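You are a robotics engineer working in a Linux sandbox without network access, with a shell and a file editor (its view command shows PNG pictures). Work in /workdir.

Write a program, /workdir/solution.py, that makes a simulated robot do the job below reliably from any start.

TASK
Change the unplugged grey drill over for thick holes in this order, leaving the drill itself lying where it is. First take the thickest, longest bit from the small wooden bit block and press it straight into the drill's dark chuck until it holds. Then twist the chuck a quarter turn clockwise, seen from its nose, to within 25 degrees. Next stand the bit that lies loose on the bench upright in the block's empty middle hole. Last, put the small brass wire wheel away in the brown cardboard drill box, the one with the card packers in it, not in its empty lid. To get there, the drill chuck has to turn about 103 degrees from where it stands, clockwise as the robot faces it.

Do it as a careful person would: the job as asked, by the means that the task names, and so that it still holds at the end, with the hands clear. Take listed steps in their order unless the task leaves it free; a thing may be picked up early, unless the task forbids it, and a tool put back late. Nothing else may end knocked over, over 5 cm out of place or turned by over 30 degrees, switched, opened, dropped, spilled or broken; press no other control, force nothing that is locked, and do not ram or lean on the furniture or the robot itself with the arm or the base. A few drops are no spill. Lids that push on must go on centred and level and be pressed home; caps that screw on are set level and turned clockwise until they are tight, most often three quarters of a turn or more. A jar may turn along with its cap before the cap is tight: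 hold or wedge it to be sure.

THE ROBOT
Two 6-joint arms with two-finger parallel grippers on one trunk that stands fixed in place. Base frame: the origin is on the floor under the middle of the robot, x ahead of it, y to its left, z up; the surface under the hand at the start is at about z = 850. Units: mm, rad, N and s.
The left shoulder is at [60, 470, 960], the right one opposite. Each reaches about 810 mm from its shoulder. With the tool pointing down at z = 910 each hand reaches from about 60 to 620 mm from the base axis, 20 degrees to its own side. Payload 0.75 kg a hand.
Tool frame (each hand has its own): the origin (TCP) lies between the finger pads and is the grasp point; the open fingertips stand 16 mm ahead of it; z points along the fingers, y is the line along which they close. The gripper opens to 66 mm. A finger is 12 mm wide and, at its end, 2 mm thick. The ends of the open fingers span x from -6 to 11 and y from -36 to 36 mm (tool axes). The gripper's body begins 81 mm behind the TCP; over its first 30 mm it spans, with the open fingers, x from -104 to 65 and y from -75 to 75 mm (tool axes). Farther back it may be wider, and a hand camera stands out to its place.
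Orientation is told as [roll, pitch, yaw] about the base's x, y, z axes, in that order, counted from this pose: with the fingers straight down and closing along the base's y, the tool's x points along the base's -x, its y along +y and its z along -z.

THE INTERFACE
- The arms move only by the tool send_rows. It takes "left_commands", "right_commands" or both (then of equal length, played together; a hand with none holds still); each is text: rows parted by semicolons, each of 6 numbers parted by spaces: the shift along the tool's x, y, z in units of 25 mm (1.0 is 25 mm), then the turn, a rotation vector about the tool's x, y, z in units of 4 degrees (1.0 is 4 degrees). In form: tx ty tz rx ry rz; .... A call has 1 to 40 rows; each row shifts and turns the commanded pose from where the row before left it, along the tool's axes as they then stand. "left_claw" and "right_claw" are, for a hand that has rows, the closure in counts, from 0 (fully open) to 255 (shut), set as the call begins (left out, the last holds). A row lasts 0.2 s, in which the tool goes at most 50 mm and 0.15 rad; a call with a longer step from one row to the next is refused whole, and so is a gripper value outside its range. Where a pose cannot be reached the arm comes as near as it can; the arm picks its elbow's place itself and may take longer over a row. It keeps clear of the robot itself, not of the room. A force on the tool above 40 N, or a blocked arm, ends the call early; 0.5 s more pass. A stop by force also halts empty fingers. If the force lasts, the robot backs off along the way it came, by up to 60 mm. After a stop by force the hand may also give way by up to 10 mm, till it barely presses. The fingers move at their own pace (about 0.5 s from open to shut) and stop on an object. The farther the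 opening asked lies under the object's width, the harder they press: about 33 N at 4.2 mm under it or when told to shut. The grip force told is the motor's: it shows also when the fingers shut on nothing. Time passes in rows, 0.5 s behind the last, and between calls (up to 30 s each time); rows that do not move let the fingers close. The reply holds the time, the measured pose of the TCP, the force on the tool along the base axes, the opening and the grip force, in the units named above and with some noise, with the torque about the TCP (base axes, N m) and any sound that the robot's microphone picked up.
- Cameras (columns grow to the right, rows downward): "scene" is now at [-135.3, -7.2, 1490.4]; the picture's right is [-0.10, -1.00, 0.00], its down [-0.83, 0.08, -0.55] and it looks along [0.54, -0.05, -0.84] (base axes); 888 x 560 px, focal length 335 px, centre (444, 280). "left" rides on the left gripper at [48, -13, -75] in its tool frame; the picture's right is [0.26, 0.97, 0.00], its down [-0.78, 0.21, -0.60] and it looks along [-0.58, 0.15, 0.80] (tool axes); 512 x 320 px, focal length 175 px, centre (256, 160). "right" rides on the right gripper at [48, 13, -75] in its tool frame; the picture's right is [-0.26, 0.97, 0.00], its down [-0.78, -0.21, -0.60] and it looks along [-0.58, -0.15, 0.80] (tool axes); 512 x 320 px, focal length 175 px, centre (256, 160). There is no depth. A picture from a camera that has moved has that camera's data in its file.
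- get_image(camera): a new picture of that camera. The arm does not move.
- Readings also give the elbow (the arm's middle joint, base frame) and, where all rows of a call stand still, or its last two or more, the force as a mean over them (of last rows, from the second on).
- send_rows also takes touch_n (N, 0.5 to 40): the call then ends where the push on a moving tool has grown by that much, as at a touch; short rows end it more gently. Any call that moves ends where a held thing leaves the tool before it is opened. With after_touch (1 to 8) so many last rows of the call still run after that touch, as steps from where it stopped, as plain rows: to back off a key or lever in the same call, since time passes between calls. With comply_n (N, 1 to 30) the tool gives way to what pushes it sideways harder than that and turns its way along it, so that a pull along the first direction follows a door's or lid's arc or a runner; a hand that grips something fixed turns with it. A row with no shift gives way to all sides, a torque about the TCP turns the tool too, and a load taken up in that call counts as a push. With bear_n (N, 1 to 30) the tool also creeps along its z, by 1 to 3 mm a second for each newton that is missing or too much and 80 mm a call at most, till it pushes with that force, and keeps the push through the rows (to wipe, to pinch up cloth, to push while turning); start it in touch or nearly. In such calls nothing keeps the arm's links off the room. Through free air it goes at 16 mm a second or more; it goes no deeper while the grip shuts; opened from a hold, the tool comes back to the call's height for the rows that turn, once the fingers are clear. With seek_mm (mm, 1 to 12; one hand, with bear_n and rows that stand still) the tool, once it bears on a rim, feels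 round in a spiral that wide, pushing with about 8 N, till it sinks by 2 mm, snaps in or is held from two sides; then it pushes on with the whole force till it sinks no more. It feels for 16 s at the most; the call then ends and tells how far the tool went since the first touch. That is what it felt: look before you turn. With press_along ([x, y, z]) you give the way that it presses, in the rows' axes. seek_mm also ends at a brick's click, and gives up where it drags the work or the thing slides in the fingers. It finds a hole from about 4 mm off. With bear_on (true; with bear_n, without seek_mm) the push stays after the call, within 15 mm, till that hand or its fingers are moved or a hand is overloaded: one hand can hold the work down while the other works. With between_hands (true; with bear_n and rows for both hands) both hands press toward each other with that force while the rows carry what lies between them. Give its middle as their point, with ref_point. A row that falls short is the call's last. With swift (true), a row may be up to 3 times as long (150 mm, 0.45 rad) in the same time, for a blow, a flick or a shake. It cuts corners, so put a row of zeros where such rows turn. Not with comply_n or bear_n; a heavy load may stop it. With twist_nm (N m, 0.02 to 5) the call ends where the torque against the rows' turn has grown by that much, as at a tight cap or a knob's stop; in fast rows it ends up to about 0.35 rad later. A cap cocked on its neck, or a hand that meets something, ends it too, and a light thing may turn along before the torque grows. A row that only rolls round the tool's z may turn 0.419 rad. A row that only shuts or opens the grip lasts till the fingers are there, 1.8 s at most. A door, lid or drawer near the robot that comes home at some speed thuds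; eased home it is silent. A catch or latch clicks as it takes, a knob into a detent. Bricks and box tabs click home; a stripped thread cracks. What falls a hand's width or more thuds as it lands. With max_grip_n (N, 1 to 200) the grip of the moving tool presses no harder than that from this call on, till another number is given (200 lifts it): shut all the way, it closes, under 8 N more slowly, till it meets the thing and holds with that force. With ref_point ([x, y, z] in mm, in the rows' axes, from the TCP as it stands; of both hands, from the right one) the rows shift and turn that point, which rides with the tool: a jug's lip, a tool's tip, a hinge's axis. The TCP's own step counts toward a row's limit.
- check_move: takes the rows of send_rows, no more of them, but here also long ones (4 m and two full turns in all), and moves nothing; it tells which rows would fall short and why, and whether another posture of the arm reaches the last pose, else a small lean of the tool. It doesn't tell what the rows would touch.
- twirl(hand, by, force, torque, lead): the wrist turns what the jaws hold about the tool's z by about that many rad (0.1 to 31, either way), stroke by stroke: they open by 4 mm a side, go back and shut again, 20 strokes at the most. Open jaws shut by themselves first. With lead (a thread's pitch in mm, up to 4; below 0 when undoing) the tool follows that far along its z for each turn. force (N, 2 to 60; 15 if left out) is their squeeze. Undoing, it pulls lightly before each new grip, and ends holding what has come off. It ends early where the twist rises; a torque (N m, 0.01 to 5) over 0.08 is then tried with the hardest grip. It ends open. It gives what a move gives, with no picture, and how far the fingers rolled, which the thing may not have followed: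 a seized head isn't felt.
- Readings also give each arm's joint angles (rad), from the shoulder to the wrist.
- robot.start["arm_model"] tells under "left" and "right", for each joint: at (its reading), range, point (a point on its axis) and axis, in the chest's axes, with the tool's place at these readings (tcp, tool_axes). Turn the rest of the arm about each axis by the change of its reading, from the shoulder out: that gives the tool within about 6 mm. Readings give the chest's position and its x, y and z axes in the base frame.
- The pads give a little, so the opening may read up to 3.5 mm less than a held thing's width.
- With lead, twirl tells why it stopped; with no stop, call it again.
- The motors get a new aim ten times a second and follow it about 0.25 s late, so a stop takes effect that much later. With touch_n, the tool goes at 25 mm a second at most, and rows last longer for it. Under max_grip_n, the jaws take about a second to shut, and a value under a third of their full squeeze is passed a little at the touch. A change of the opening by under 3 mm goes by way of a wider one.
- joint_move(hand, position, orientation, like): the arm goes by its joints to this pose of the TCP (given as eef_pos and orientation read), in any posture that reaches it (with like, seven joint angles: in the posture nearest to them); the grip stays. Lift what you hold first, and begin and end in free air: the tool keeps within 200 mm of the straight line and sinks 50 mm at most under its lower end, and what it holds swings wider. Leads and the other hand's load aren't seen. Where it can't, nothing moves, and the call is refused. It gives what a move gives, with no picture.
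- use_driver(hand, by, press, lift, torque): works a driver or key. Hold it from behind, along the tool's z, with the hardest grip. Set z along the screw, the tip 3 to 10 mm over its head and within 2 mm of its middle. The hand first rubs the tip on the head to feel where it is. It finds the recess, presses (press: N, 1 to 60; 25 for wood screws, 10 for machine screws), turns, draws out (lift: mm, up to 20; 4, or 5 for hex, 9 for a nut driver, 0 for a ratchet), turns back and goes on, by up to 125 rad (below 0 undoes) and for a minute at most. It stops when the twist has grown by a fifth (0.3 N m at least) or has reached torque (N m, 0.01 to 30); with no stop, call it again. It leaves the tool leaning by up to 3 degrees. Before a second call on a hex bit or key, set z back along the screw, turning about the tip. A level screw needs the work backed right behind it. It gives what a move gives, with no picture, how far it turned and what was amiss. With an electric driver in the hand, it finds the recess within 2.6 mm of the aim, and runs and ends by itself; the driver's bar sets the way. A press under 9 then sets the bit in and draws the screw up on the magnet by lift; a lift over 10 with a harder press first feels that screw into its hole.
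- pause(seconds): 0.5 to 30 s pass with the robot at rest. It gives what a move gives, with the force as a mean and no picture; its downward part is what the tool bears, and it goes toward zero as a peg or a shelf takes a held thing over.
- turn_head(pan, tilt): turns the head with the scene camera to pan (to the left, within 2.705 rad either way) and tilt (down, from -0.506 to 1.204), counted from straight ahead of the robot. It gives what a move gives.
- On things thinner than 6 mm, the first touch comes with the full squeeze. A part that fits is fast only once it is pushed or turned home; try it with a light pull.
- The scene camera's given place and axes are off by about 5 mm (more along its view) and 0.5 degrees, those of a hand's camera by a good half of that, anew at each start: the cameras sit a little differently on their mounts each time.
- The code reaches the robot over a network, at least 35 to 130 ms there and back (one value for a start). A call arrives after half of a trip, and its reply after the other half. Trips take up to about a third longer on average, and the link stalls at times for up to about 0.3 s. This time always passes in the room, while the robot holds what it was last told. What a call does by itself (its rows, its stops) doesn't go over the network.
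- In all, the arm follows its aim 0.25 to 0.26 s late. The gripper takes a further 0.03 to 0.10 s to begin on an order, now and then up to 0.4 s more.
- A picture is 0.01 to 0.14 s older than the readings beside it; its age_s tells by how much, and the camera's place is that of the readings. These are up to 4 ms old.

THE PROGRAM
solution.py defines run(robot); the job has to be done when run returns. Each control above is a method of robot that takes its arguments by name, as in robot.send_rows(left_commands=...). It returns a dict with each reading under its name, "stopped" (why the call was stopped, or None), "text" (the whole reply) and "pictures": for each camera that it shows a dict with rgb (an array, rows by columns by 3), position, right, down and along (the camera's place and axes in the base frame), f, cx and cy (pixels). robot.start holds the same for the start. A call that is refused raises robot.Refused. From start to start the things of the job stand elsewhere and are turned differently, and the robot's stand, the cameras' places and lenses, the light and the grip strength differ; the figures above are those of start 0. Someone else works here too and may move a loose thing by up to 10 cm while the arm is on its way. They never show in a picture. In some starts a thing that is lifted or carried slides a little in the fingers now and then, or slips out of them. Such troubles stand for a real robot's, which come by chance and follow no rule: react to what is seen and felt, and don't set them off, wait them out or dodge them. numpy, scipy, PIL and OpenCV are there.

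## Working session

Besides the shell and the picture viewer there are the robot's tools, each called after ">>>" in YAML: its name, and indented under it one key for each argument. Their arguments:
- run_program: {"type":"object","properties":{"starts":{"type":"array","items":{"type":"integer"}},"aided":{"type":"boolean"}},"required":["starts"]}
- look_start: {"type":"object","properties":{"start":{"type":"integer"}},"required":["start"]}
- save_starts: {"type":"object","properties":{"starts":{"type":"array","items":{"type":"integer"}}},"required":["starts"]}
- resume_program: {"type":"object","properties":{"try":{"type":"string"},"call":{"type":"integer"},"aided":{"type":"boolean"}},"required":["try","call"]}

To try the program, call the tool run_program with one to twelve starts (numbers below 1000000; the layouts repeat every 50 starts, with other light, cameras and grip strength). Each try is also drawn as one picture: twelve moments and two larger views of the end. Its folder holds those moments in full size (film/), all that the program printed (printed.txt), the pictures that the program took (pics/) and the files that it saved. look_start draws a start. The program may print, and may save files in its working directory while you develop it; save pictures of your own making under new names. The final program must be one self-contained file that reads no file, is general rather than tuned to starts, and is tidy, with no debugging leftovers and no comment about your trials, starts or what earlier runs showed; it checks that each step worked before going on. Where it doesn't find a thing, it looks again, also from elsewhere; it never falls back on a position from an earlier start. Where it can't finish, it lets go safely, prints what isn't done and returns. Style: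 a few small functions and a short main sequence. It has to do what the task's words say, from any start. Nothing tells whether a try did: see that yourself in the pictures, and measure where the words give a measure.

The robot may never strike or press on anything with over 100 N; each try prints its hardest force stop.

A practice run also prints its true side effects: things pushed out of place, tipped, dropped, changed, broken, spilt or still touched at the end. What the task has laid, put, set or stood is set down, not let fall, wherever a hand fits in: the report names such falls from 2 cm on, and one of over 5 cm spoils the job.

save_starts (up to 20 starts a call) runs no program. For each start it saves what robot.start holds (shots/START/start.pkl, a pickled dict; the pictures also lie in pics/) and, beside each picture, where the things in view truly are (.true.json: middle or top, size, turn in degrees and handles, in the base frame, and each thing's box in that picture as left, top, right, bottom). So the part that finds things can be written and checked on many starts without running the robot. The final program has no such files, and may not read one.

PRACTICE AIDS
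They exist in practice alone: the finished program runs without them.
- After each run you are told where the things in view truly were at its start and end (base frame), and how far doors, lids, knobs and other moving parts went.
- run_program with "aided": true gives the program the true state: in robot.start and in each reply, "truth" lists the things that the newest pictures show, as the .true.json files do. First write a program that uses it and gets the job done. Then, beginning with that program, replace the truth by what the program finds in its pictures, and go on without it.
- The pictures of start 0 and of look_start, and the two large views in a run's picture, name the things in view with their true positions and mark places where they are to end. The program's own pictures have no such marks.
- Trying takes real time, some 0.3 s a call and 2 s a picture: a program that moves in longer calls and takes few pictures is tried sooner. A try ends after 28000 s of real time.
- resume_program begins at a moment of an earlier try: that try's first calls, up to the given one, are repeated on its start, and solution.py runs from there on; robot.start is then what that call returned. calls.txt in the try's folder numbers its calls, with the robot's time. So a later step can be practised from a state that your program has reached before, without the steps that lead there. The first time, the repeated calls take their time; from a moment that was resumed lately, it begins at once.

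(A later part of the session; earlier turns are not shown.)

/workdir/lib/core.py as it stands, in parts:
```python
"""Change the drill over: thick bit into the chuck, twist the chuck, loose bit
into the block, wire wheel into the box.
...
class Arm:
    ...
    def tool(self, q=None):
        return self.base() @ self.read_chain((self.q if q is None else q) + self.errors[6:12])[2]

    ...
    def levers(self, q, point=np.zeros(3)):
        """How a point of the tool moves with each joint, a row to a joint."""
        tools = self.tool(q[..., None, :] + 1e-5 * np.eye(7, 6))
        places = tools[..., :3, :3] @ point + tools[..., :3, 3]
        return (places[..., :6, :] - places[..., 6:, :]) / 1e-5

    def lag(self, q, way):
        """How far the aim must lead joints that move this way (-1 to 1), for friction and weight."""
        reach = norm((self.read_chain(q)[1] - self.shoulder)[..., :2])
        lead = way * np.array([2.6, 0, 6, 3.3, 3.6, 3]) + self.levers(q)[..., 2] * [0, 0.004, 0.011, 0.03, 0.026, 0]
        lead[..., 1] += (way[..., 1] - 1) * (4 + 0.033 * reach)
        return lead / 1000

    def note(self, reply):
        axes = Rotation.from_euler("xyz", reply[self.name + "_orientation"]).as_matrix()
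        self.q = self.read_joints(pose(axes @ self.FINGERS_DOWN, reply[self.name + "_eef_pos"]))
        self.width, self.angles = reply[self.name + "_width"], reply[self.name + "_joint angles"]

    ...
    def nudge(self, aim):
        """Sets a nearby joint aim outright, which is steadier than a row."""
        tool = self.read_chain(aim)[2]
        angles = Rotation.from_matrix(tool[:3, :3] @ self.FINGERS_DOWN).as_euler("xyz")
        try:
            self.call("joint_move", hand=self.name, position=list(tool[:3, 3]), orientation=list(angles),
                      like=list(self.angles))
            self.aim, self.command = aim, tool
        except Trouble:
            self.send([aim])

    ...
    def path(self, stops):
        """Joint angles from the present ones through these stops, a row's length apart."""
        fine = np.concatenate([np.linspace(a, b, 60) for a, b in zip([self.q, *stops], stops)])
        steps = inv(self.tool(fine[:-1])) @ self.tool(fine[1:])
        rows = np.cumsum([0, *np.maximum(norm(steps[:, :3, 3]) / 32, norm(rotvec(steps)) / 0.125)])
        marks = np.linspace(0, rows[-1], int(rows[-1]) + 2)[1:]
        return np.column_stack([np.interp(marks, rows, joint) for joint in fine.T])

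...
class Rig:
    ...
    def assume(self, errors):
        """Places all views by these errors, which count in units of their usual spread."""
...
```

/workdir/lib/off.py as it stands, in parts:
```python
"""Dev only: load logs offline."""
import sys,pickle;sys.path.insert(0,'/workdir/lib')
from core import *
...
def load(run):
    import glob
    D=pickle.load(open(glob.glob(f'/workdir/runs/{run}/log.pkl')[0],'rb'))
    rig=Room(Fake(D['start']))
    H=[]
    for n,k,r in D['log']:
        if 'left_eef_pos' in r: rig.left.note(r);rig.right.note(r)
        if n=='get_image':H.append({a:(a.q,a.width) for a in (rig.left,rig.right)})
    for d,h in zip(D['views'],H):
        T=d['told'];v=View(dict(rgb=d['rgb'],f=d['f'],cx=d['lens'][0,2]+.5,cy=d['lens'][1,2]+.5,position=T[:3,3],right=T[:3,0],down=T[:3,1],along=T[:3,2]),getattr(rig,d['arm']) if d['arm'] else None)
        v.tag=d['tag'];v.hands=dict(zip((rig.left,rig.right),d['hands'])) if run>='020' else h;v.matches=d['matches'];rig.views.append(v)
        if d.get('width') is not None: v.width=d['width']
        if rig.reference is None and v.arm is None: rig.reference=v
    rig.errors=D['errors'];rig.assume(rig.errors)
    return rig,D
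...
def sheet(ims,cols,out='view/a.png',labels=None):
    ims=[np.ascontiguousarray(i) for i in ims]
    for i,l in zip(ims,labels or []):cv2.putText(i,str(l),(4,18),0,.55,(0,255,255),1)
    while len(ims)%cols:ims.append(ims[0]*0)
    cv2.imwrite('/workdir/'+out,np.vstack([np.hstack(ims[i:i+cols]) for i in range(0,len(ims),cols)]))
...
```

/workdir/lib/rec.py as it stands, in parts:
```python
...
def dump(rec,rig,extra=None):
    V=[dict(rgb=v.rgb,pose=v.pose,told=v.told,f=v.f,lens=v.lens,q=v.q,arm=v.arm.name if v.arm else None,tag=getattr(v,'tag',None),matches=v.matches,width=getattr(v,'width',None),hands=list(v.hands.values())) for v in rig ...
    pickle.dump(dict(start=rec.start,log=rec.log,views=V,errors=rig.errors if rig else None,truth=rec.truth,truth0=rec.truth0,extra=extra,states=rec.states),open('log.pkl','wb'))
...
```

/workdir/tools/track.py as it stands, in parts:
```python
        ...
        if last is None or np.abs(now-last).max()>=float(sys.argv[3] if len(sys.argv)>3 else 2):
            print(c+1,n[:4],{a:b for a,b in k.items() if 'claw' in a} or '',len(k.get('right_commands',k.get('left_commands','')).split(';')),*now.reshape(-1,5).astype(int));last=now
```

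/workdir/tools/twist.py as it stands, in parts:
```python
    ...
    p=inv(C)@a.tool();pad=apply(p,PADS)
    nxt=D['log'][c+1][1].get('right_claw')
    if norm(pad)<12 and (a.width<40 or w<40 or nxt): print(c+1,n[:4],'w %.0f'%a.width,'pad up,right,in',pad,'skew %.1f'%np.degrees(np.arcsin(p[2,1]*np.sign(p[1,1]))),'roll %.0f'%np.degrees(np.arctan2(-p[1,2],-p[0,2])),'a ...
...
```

```bash
cd /workdir; cat > tools/press.py <<'E'
import sys;sys.path.insert(0,'/workdir/lib')
from off import *
np.set_printoptions(precision=1)
for run in sys.argv[1:]:
  R,D=load(run);F=D['extra']['fits'];a=R.right;S={s[0]:s for s in D['states']};print(run)
  for i,f in enumerate(F):
    if f['part']=='chuck' and F[i+1]['part']=='thick bit':
        C,H=f['result'],F[i+1]['result'];rows=[]
        for c in range(f['call'],len(D['log'])):
            n,k,r=D['log'][c]
            if n=='get_image':continue
            if 'right_claw' in k or 'left_commands' in k or ';' in k.get('right_commands',''):break
            R.assume(S[c][3]);q0=a.q;a.note(r);aim=S[c+1][1][1][1]
            rows.append((n[:4],'%d %s up,right,in %s  lead %s dq %s %s'%(c+1,n[:4],(inv(C)@a.tool()@H)[:3,3],np.int32(1e3*(aim-a.q)),np.int32(1e3*(a.q-q0)),r.get('heard',''))))
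        j=[x[0] for x in rows].index('paus')
        for n,s in rows[max(j-3,0):]:
            if n!='paus':print('  ',s)
        print()
E
python3 tools/press.py 022_start0 022_start7 021_start4 021_start16; grep -c refused runs/02[12]*/out.txt
```

```text
022_start0
   130 join up,right,in [-0.8  0.3 -1.1]  lead [  1 -41  -7  -4  -2   0] dq [0 0 0 0 0 6] 
   131 join up,right,in [ 0.1 -0.5 -0.9]  lead [ -6 -27   1  -6   0   0] dq [ 0 -2  1 -4 -3  5] 
   132 send up,right,in [-0.5 -0.4 -0.6]  lead [ -4 -28   1 -10   0   8] dq [-1  0  0  3  0 -8] 
   135 send up,right,in [-0.2  0.6  3.9]  lead [ -5 -40   1  -7   2   0] dq [-8  0  0 -2  0  0] 
   138 send up,right,in [0.2 0.7 6.3]  lead [-11 -40   0  -4  -1   0] dq [-2 -2  4 -6 -4  0] 
   141 send up,right,in [ 0.5  1.  10.8]  lead [ -3 -35   2  -4  -2   0] dq [-2  0  0 -1 -2  0] 
   144 send up,right,in [-0.3  0.  12.9]  lead [-12 -33  -5  -3   7   2] dq [ -5  -3   7  -7 -14  -3] snap

022_start7
   111 join up,right,in [-1.9  0.2 -1.5]  lead [ -1 -49   2  -7  -1   0] dq [ 0 -1  2  0 -3  4] 
   112 join up,right,in [-1.3 -0.  -0.9]  lead [ -5 -49   4  -8  -4   0] dq [ 0  0  1 -4  0  2] 
   113 send up,right,in [-1.9  0.6  1.2]  lead [ -2 -48  -1  -5  -1   2] dq [-3 -1  5 -2 -2 -2] 
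   116 send up,right,in [-2.2  0.3  0.9]  lead [ -7 -49   0  -7  -1  -1] dq [ 0 -1  3 -1 -5  1] 
   119 send up,right,in [-1.6  0.7  1.4]  lead [-14 -48  -9 -13   5   0] dq [0 0 0 0 2 0] 
   122 send up,right,in [0.3 0.3 2.5]  lead [-22 -46   2 -15   2   2] dq [-1 -2  2  0 -2 -2] 

   154 join up,right,in [-0.9  0.5 -0.9]  lead [  3 -39 -11  -8   0  -1] dq [ 1 -1  1  1 -3  0] 
   155 join up,right,in [-0.1 -0.2 -1.2]  lead [ -6 -27  -4  -8   0   0] dq [ 0  0 -1  1  0 -6] 
   156 send up,right,in [-1.6 -0.4  0. ]  lead [ -3 -28  -6  -6   4   0] dq [-2  1  2 -1 -4  0] 
   159 send up,right,in [-1.3  0.3  2.8]  lead [ -2 -47  -5  -7   5   6] dq [-4 -1  2 -1  1 -4] 
   162 send up,right,in [-0.9 -0.2  6.1]  lead [ -2 -47  -9  -4   2  -2] dq [-5 -1  2 -5 -7  6] 
   165 send up,right,in [-0.9  0.6  8.3]  lead [ -4 -44  -9  -7   4   2] dq [-3 -4  8 -2 -4 -2] 
   168 send up,right,in [ 0.3  0.5 11.7]  lead [ -4 -31 -10  -5  -2  -6] dq [-4  0  0 -5 -1  4] 
   171 send up,right,in [-0.4 -1.4 13.9]  lead [ -5 -26  -6  -8   6   9] dq [ -4  -1   3  -1 -11  -9] snap

021_start4
   100 join up,right,in [-0.9  0.4 -0.9]  lead [  2 -39 -10  -6  -1   2] dq [ 0  0  0  0  0 -2] 
   101 join up,right,in [-0.4 -0.1 -0.7]  lead [ -6   0 -12  -6  -4  -1] dq [ 0  0  0  0 -2 -1] 
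   102 send up,right,in [-0.6 -0.5  0. ]  lead [ -4  -1 -13  -1   0  -8] dq [-1  1  0 -5 -4  6] 
   105 send up,right,in [-1.   0.5  2.4]  lead [ -8 -40 -10  -5   3   2] dq [-4  0 -1  0  1 -2] 
   108 send up,right,in [-0.5  1.   5.2]  lead [ -8  -2 -12  -2  -1   4] dq [ -5   2  -3   2  -1 -14] 
   111 send up,right,in [-0.8  1.3  9.1]  lead [ -7  -3 -11  -4  -2   8] dq [ -6   3  -7   7  -1 -15] 
   114 send up,right,in [-0.5  1.8 12.9]  lead [ -7   0 -16   2   2   0] dq [-7  1 -1 -1 -7 -3] 
   117 send up,right,in [-1.   0.1 12.6]  lead [ 11 -39  -6   4   0   0] dq [-1  0 -3  8 -3 -1] 
   118 send up,right,in [-1.1  0.1 12.5]  lead [ 11 -39  -4   1   0   0] dq [ 0  0 -1  4  0 -2] 
   119 send up,right,in [-1.   0.1 12.5]  lead [  0 -20  -3  -2   0   0] dq [0 0 0 0 0 0] 
   120 send up,right,in [-1.1 -0.1 12.7]  lead [  0 -20  -4  -2   2   2] dq [ 0  0  0  0 -2 -2] 

021_start16
   104 join up,right,in [-1.   0.2 -1.2]  lead [ -1 -50  -6  -5   2   0] dq [ 0  1 -3  0  2  0] 
   105 join up,right,in [-0.3 -0.3 -1. ]  lead [ -6 -48   1  -2  -2   0] dq [ 0  0  0 -2  0  0] 
   106 send up,right,in [-2.3 -0.1 -0.4]  lead [ -5 -47  -8   0   5  -4] dq [-1 -1  9 -1 -8  3] 
   109 send up,right,in [-1.9  1.8  3.1]  lead [ -8 -48 -14  -4   6  -6] dq [-5 -3  4  0  0  1] 
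   112 send up,right,in [-1.  2. 10.]  lead [ -9 -48  -7  -6  -3 -10] dq [-6 -2  3 -1 -5  0] 
   115 send up,right,in [-1.3  1.  11.5]  lead [-13 -49  -1 -11  -2  -5] dq [-3 -2  2  2 -6 -8] 
   118 send up,right,in [-1.   0.7 12.7]  lead [-15 -50  -6 -16  -5  -2] dq [-1  0 -4  1  1 -2] 
   121 send up,right,in [-0.1 -0.5 17.1]  lead [-11 -46  -8  -8   6  -4] dq [-6 -2  4 -6 -7 -3] snap
   124 send up,right,in [ 0.1 -0.5 17.5]  lead [ 13 -32   3   4   3   1] dq [  0  -1   4   3   0 -10] 
   125 send up,right,in [-0.7 -0.2 17.2]  lead [ 13 -36  -3   2   0   8] dq [ 0  0  1  1  0 -6] 
   126 send up,right,in [-0.8 -0.3 17. ]  lead [ 13 -35  -5   2   0   8] dq [0 0 1 0 0 0] 
   127 join up,right,in [-0.9 -0.6 17. ]  lead [  0 -25  -1  -5   0   4] dq [ 0  0 -1  1  0 -4] 

runs/021_start16/out.txt:0
runs/021_start4/out.txt:1
runs/022_start0/out.txt:2
runs/022_start10/out.txt:0
runs/022_start3/out.txt:0
runs/022_start7/out.txt:0
```

```bash
cd /workdir; cat > /tmp/t.py <<'E'
import sys;sys.path.insert(0,'/workdir/lib')
from off import *
import matplotlib
E
python3 /tmp/t.py 2>&1 | tail -1; cat > /tmp/t.py <<'E'
import sys;sys.path.insert(0,'/workdir/lib')
from off import *
runs='020_start0 020_start2 021_start4 021_start16 022_start0 022_start7'.split()
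cols=[(0,0,255),(0,160,0),(255,0,0),(0,160,255),(200,0,200),(0,0,0)]
ims=[np.full((480,560,3),255,np.uint8) for _ in range(6)];DATA=[]
for run,col in zip(runs,cols):
  R,D=load(run);a=R.right;S={s[0]:s for s in D['states']}
  for c,(n,k,r) in enumerate(D['log']):
    if n=='joint_move' and k['hand']=='right' and c+1 in S:
        q0=S[c][1][1][0];q,aim=S[c+1][1][1][:2];lo,hi=a.lag(q,-np.ones(6)),a.lag(q,np.ones(6));mid=(lo+hi)/2;half=(hi-lo)/2
        e=aim-q0-mid;ask=np.sign(e)*(np.abs(e)-half);DATA.append((runs.index(run),c,q0,q,aim,S[c][1][1][1],mid,half))
        for j in range(6):
            x=ask[j]*1e3+np.sign(e[j])*3 if abs(e[j])>half[j]-.003 else 0
            cv2.circle(ims[j],(int(280+x*22),int(240-(q-q0)[j]*22e3)),2,col,-1)
for j,im in enumerate(ims):
    for s in 1,-1: cv2.line(im,(280+s*66,240),(280+s*366,240-s*300),(150,150,150))
    cv2.line(im,(0,240),(560,240),(200,200,200));cv2.rectangle(im,(0,0),(559,479),(0,0,0));cv2.putText(im,str(j),(10,30),0,1,(0,0,0))
sheet(ims,3);pickle.dump(DATA,open('/tmp/nudges.pkl','wb'))
np.set_printoptions(precision=1)
R,D=load('022_start7');F=D['extra']['fits'];a=R.right;S={s[0]:s for s in D['states']}
i=[i for i,f in enumerate(F) if f['part']=='chuck'][0];C,H=F[i]['result'],F[i+1]['result']
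for c in range(100,112):
    R.assume(S[c][3]);q0=S[c][1][1][0];q,aim=S[c+1][1][1][:2];print(c+1,(inv(C)@a.tool(q)@H)[:3,3],1e3*(aim-q0),1e3*(q-q0))
print(1e3*a.lag(q,-np.ones(6)),1e3*a.lag(q,np.ones(6)));print(a.levers(q,H[:3,3])@C[:3,:3])
E
python3 /tmp/t.py
```

```text
ModuleNotFoundError: No module named 'matplotlib'
101 [-3.5  1.4 -1.1] [-13.5 -51.2  10.3  -7.7 -13.1  -2.4] [-10.8   2.4   5.1   1.   -4.9  -5. ]
102 [-3.3  1.3 -1. ] [ -1.1 -54.1   5.   -5.5  -8.3  -0. ] [-0.2 -0.3 -0.2  0.1  0.1 -0.5]
103 [-3.1  1.3 -1. ] [ -0.8 -53.9   5.2  -5.4  -8.4   0. ] [ 0.  -0.3 -0.1  0.1  0.2 -0.4]
104 [-2.9  1.  -1. ] [ -0.8 -53.6   5.4  -5.5  -8.6   0. ] [-0.1  0.9 -2.5  0.5  0.8 -1.4]
105 [-3.3  0.6 -1.3] [ -0.7 -54.6   7.8  -5.4  -9.4   0. ] [-0.3 -2.9  4.7  1.3 -6.7  0.5]
106 [-2.6  0.4 -1.3] [ -0.6 -52.   -3.2  -6.2   0.2  -0.1] [ 0.4 -0.8  0.8 -1.9  0.2 -4.4]
107 [-2.4  0.5 -1. ] [ -0.5 -50.8  -3.2  -5.    1.9   0.4] [-0.4 -1.1  1.1 -0.1 -0.3 -0.2]
108 [-2.1  0.4 -1. ] [  1.  -50.   -7.1  -5.8   1.8   0.2] [-0.5 -1.6  0.4  2.2 -1.5 -0.4]
109 [-2.   0.2 -1.2] [  1.4 -49.2 -10.1  -7.3   5.3   0.2] [ 0.3 -0.1 -0.1  0.7  0.3 -6.3]
110 [-1.6  0.  -1.4] [  0.2 -49.2  -9.   -7.2   5.6   4.3] [ 0.4  1.7 -4.7  1.3  3.5 -1.3]
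111 [-1.9  0.2 -1.5] [ -1.8 -50.6   5.5  -6.7  -4.5   5.6] [-0.2 -1.6  2.8  0.5 -3.   4.6]
112 [-1.3 -0.  -0.9] [ -5.9 -50.2   6.3 -12.6  -4.9   2.4] [-0.2 -0.7  1.6 -4.2 -0.9  2.2]
[ -2.6 -46.1  -9.2  -7.4  -2.7  -3. ] [ 2.6 -2.2  2.8 -0.8  4.5  3. ]
[[  49.8  -72.1 -576.5]
 [-546.1   86.3  -26.2]
 [-284.9  234.5   31.7]
 [-180.4  101.9 -112.8]
 [  49.9  212.7   96.2]
 [ -15.    43.2   -0. ]]
```

View /workdir/view/a.png

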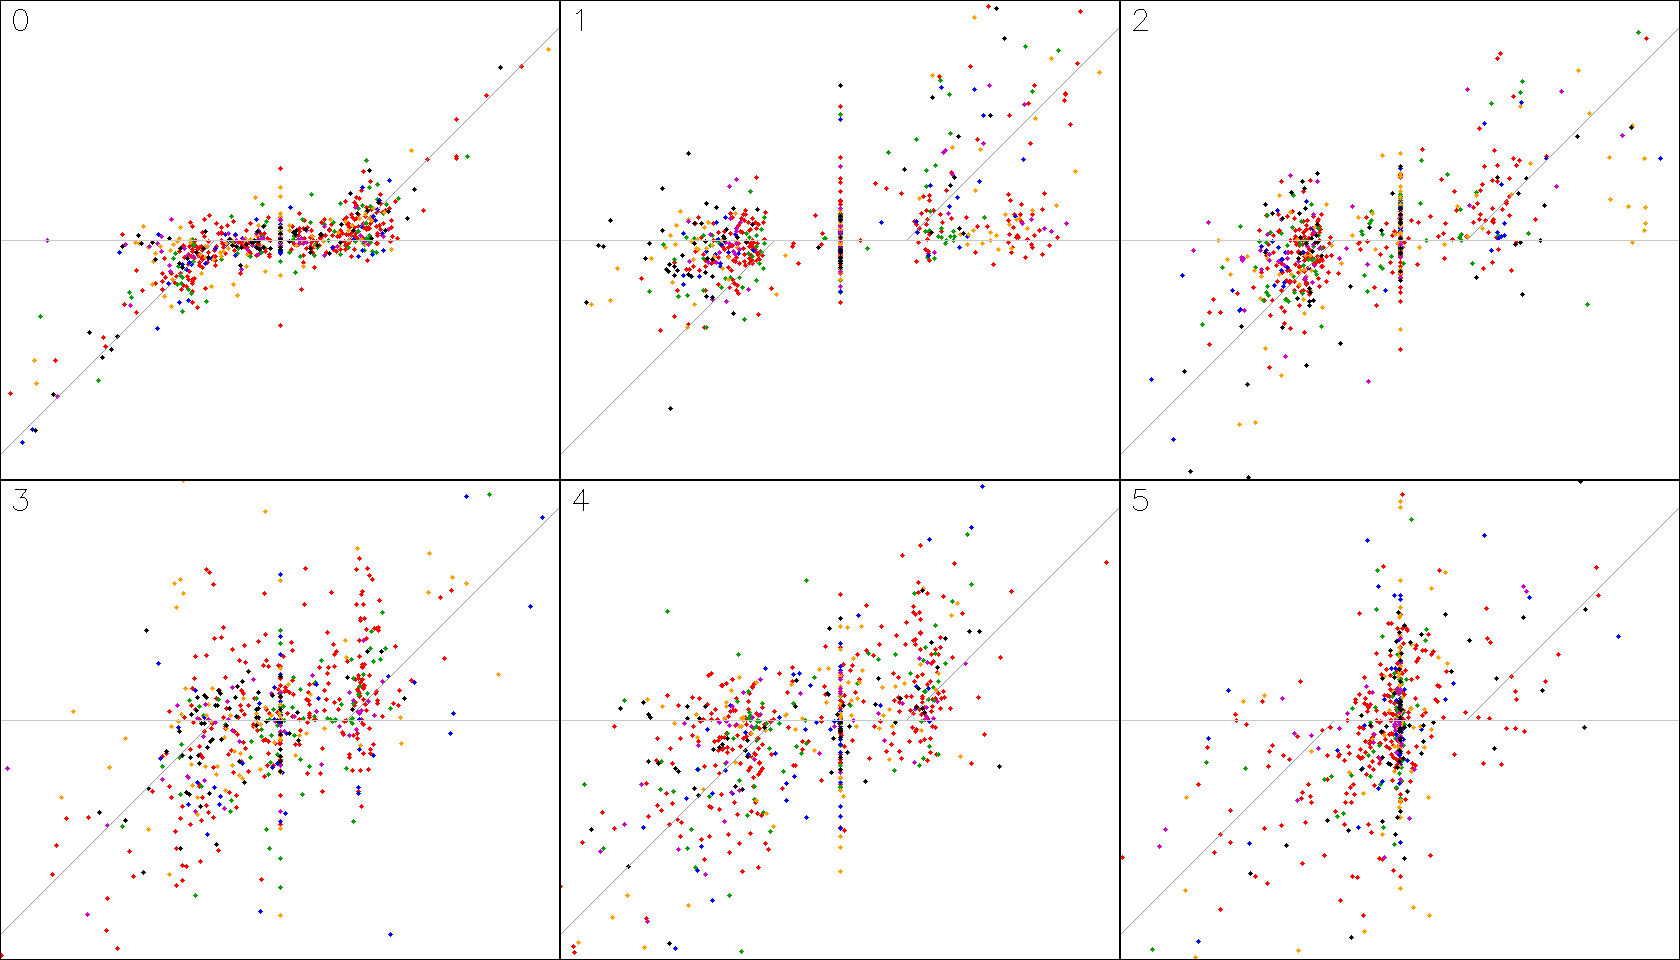

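```bash
cd /workdir && wc -l src/* && cat src/00_head.py src/10_arm.py
```

```text
  109 src/00_head.py
  184 src/10_arm.py
  194 src/20_view.py
  236 src/30_parts.py
  197 src/40_room.py
  277 src/50_job.py
  103 src/90_main.py
 1300 total
"""Change the drill over: thick bit into the chuck, twist the chuck, loose bit
into the block, wire wheel into the box.

The arms' readings are off by degrees, so the program first calibrates both arms
and all cameras against the grain of the bench. Everything is then measured by
fitting outlines of the known parts to the calibrated pictures.
"""
from copy import copy
from functools import cached_property
from itertools import product

import cv2
import numpy as np
from numpy.linalg import inv
from scipy import ndimage
from scipy.optimize import least_squares
from scipy.spatial import cKDTree
from scipy.spatial.transform import Rotation

X, Y, Z = np.eye(3)
DEG = np.pi / 180
BENCH = 850.0
AREA_CORNER, AREA_SIZE = np.array([120.0, -640.0]), (720, 1280)


class Trouble(Exception):
    """A step did not go as planned."""


# ---------------------------------------------------------------- geometry

def norm(v):
    return np.linalg.norm(v, axis=-1)


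def unit(v):
    return np.asarray(v) / norm(v)[..., None]


def turn(axis, angle=1.0):
    vectors = np.multiply.outer(angle, axis)
    return Rotation.from_rotvec(vectors.reshape(-1, 3)).as_matrix().reshape(vectors.shape + (3,))


def rotvec(matrix):
    return Rotation.from_matrix(matrix[..., :3, :3]).as_rotvec()


def heading(azimuth, elevation=0.0):
    return turn(Z, azimuth) @ turn(Y, -elevation) @ X


def pose(axes, origin):
    result = np.zeros(np.shape(axes)[:-2] + (4, 4))
    result[..., :3, :3], result[..., :3, 3], result[..., 3, 3] = axes, origin, 1
    return result


def apply(frame, points):
    return np.asarray(points) @ frame[:3, :3].T + frame[:3, 3]


def shifted(frame, shift):
    return pose(frame[:3, :3], frame[:3, 3] + shift)


def ahead(frame, distance, spin=0.0):
    """The frame moved along its own z and spun about it."""
    return frame @ pose(turn(Z, spin), distance * Z)


def about(point, rotation):
    return pose(rotation, point - rotation @ point)


def axes_from(z, x):
    """Right-handed axes with this z and with x as near to the given one as can be."""
    y = unit(np.cross(z, x))
    return np.column_stack([np.cross(y, unit(z)), y, unit(z)])


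def straight(start, end, step=20.0):
    """Poses along the straight way from start (left out) to end."""
    shift, spin = end[:3, 3] - start[:3, 3], rotvec(end @ inv(start))
    count = int(max(norm(shift), 300 * norm(spin)) / step) + 1
    share = np.arange(1, count + 1) / count
    return pose(turn(spin, share) @ start[:3, :3], start[:3, 3] + np.outer(share, shift))


def span(start, end, step):
    return np.linspace(start, end, int(np.max(np.abs(np.subtract(end, start))) / step) + 2)


def taper(near, far, step=15.0):
    """Points all through a tapered block, each end given as (z, x from, x to, y from, y to)."""
    return np.array([(x, y, z) for z, x0, x1, y0, y1 in span(near, far, step)
                     for x in span(x0, x1, step) for y in span(y0, y1, step)])


def brick(xs, ys, zs, step=15.0):
    return taper((zs[0], *xs, *ys), (zs[1], *xs, *ys), step)


def lathe(*profile):
    """Points on a convex round piece, given by (z, radius) pairs."""
    levels = np.concatenate([span(a, b, 6) for a, b in zip(profile, profile[1:])])
    ring = heading(np.arange(24) * 15 * DEG)
    return np.concatenate([z * Z + radius * ring for z, radius in levels])


# -------------------------------------------------------------------- arms

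APPROACH = 50


class Arm:
    """One arm. Poses are true ones; joint angles are those that the motors read."""

    FINGERS_DOWN = np.diag([-1.0, 1.0, -1.0])
    STIFFNESS = np.array([130, 90, 330, 60, 60, 20]) * 1000.0
    FINGER = [taper((15.5, -2.5, 8, 0, 2.5), (-30, -15, 20.5, 3, 23), 5),
              taper((-30, -15, 20.5, 3, 23), (-80, -28, 34, 6, 30), 12)]
    BODY = [brick((-32, 32), (-75, 75), (-125, -80)), brick((-112, -40), (-22, 22), (-155, -81)),
            brick((38, 65), (-28, 28), (-112, -80)), lathe((-125, 35), (-230, 38))[::5]]

    def __init__(self, robot, name, call):
        self.name, self.call = name, call
        model = robot.start["arm_model"][name]
        chest = np.round(robot.start["chest position"])
        joints = np.array(model["point"])[[1, 3, 5]] + chest
        tool = pose(proper(np.transpose(model["tool_axes"])), model["tcp"] + chest)
        self.shoulder = joints[0]
        self.links = norm(np.diff([*joints, tool[:3, 3]], axis=0))
        self.mount = inv(tool) @ camera_pose(robot.start["pictures"][name])
        self.errors = np.zeros(18)  # of the base (6), the joints' zeros (6), the camera (6)
        self.q = self.read_joints(tool)
        self.aim, self.command = self.q, tool
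        real = [0, 1, 3, 4, 5, 6]
        self.limits = np.array(model["range"])[real]
        self.limits[1:3] += (self.q - np.array(model["at"])[real])[1:3, None]
        self.limits[2, 0], self.limits[4] = 0.3, (0.3, 1.95)
        self.width, self.angles = robot.start[name + "_width"], model["at"]
        self.held = self.hold = None  # the part in the fingers, and its pose in the tool frame

    def read_chain(self, q):
        """Elbow, wrist and tool pose as the readings have them."""
        upper = turn(Z, q[..., 0]) @ turn(Y, q[..., 1])
        fore = upper @ turn(Y, q[..., 2])
        hand = fore @ turn(Z, q[..., 3]) @ turn(Y, q[..., 4]) @ turn(Z, q[..., 5])
        elbow = self.shoulder + self.links[0] * upper[..., 2]
        wrist = elbow + self.links[1] * fore[..., 2]
        return elbow, wrist, pose(hand, wrist + self.links[2] * hand[..., 2])

    def read_joints(self, tool):
        upper, fore, hand = self.links
        w = tool[..., :3, 3] - hand * tool[..., :3, 2] - self.shoulder
        waist = np.arctan2(w[..., 1], w[..., 0])
        elbow = np.arccos(np.clip((norm(w) ** 2 - upper ** 2 - fore ** 2) / (2 * upper * fore), -1, 1))
        lean = (np.arctan2(norm(w[..., :2]), w[..., 2])
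                - np.arctan2(fore * np.sin(elbow), upper + fore * np.cos(elbow)))
        m = turn(Y, -lean - elbow) @ turn(Z, -waist) @ tool[..., :3, :3]
        return np.stack([waist, lean, elbow, np.arctan2(m[..., 1, 2], m[..., 0, 2]),
                         np.arccos(np.clip(m[..., 2, 2], -1, 1)),
                         np.arctan2(m[..., 2, 1], -m[..., 2, 0])], axis=-1)

    def base(self):
        return shifted(about(self.shoulder, turn(self.errors[3:6])), self.errors[:3])

    def tool(self, q=None):
        return self.base() @ self.read_chain((self.q if q is None else q) + self.errors[6:12])[2]

    def joints(self, tool):
        return self.read_joints(inv(self.base()) @ tool) - self.errors[6:12]

    def eye(self):
        """The camera's pose in the tool frame."""
        return self.mount @ pose(turn(self.errors[15:18]), self.errors[12:15])

    def hand(self, width):
        """The hand's convex pieces in the tool frame, fingers first."""
        return [(piece + width / 2 * Y) * (1, side, 1) for piece in self.FINGER for side in (1, -1)] + self.BODY

    def load(self):
        return [apply(self.hold, self.held.points[::3])] if self.held else []

    def pieces(self, q, width):
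        """The convex pieces of hand and forearm in the room."""
        elbow, wrist = apply(self.base(), self.read_chain(q + self.errors[6:12])[:2])
        forearm = apply(pose(axes_from(elbow - wrist, Y), wrist), lathe((0, 40), (self.links[1], 40))[::5])
        return [apply(self.tool(q), piece) for piece in self.hand(width)] + [forearm]

    def slack(self, q):
        """How far the joints are from the ends of their useful range."""
        return np.minimum(q - self.limits[:, 0], self.limits[:, 1] - q).min(axis=-1)

    def levers(self, q, point=np.zeros(3)):
        """How a point of the tool moves with each joint, a row to a joint."""
        tools = self.tool(q[..., None, :] + 1e-5 * np.eye(7, 6))
        places = tools[..., :3, :3] @ point + tools[..., :3, 3]
        return (places[..., :6, :] - places[..., 6:, :]) / 1e-5

    def lag(self, q, way):
        """How far the aim must lead joints that move this way (-1 to 1), for friction and weight."""
        reach = norm((self.read_chain(q)[1] - self.shoulder)[..., :2])
        lead = way * np.array([2.6, 0, 6, 3.3, 3.6, 3]) + self.levers(q)[..., 2] * [0, 0.004, 0.011, 0.03, 0.026, 0]
        lead[..., 1] += (way[..., 1] - 1) * (4 + 0.033 * reach)
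        return lead / 1000

    def note(self, reply):
        axes = Rotation.from_euler("xyz", reply[self.name + "_orientation"]).as_matrix()
        self.q = self.read_joints(pose(axes @ self.FINGERS_DOWN, reply[self.name + "_eef_pos"]))
        self.width, self.angles = reply[self.name + "_width"], reply[self.name + "_joint angles"]

    def send(self, aims, **options):
        """Plays joint aims, one to a row. Rows count in 0.1 mm and mrad; the rest is carried over."""
        rows = []
        for self.aim in np.array(aims):
            for goal in straight(self.command, self.read_chain(self.aim)[2], 44):
                step = inv(self.command) @ goal
                shift, spin = step[:3, 3].round(1), rotvec(step).round(3)
                self.command = self.command @ pose(turn(spin), shift)
                rows.append(" ".join(f"{v:.6f}" for v in [*shift / 25, *spin / (4 * DEG)]))
        for first in range(0, len(rows), 40):
            options[self.name + "_commands"] = ";".join(rows[first:first + 40])
            reply = self.call("send_rows", **options)
            if reply["stopped"]:
                self.aim, self.command = self.q, self.read_chain(self.q)[2]
                raise Trouble(f"the {self.name} arm was stopped ({reply['stopped']})")

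    def nudge(self, aim):
        """Sets a nearby joint aim outright, which is steadier than a row."""
        tool = self.read_chain(aim)[2]
        angles = Rotation.from_matrix(tool[:3, :3] @ self.FINGERS_DOWN).as_euler("xyz")
        try:
            self.call("joint_move", hand=self.name, position=list(tool[:3, 3]), orientation=list(angles),
                      like=list(self.angles))
            self.aim, self.command = aim, tool
        except Trouble:
            self.send([aim])

    def gap(self, goal, point):
        return apply(goal, point) - apply(self.tool(), point)

    def aim_at(self, goal, point):
        """The joint aim that brings a point of the tool to where a nearby goal pose has it."""
        gap, levers = self.gap(goal, point), self.levers(self.q, point)
        change = self.joints(goal) - self.q
        change -= np.clip(change, -0.008, 0.008)
        change += (gap - change @ levers) @ np.linalg.pinv(levers)
        way = np.clip(change / (np.abs(change).max() + 1e-9) * 4 * min(norm(gap), 1), -1, 1)
        return self.q + change + self.lag(self.q, way)

    def settle(self, goal, point=np.zeros(3), within=0.7, tries=8):
        for _ in range(tries):
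            if norm(self.gap(goal, point)) > within:
                self.nudge(self.aim_at(goal, point))

    def press(self, goal, point, force):
        """Steers for the goal while that point of the tool pushes with this force."""
        self.send([self.aim_at(goal, point) + self.levers(self.q, point) @ force / self.STIFFNESS])

    def relax(self):
        self.nudge(self.q + self.lag(self.q, np.zeros(6)))

    def follow(self, path):
        """Follows joint angles, leading each joint by its friction."""
        steps = np.diff([self.q, *path], axis=0)
        if np.abs(steps).max() > 1:
            raise Trouble(f"the {self.name} arm cannot go that way")
        aims = path + self.lag(path, np.clip(steps / 0.001, -1, 1))
        self.send([*aims, aims[-1]])

    def path(self, stops):
        """Joint angles from the present ones through these stops, a row's length apart."""
        fine = np.concatenate([np.linspace(a, b, 60) for a, b in zip([self.q, *stops], stops)])
        steps = inv(self.tool(fine[:-1])) @ self.tool(fine[1:])
        rows = np.cumsum([0, *np.maximum(norm(steps[:, :3, 3]) / 32, norm(rotvec(steps)) / 0.125)])
        marks = np.linspace(0, rows[-1], int(rows[-1]) + 2)[1:]
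        return np.column_stack([np.interp(marks, rows, joint) for joint in fine.T])

    def move(self, goal, step=8.0):
        """Moves the tool, or what it holds, straight to where the goal has it."""
        hold = self.hold if self.held else np.eye(4)
        self.follow(self.joints(straight(self.tool() @ hold, goal @ hold, step) @ inv(hold)))

    def grip(self, opening, force=200):
        """Sets the fingers, which lets go of what they held, and tells how wide they then stand."""
        self.held = None
        self.send([self.aim] * 3, max_grip_n=force, **{self.name + "_claw": round(255 * (1 - opening / 66))})
        return self.width

    def withdraw(self):
        self.move(ahead(self.tool(), -APPROACH))
```

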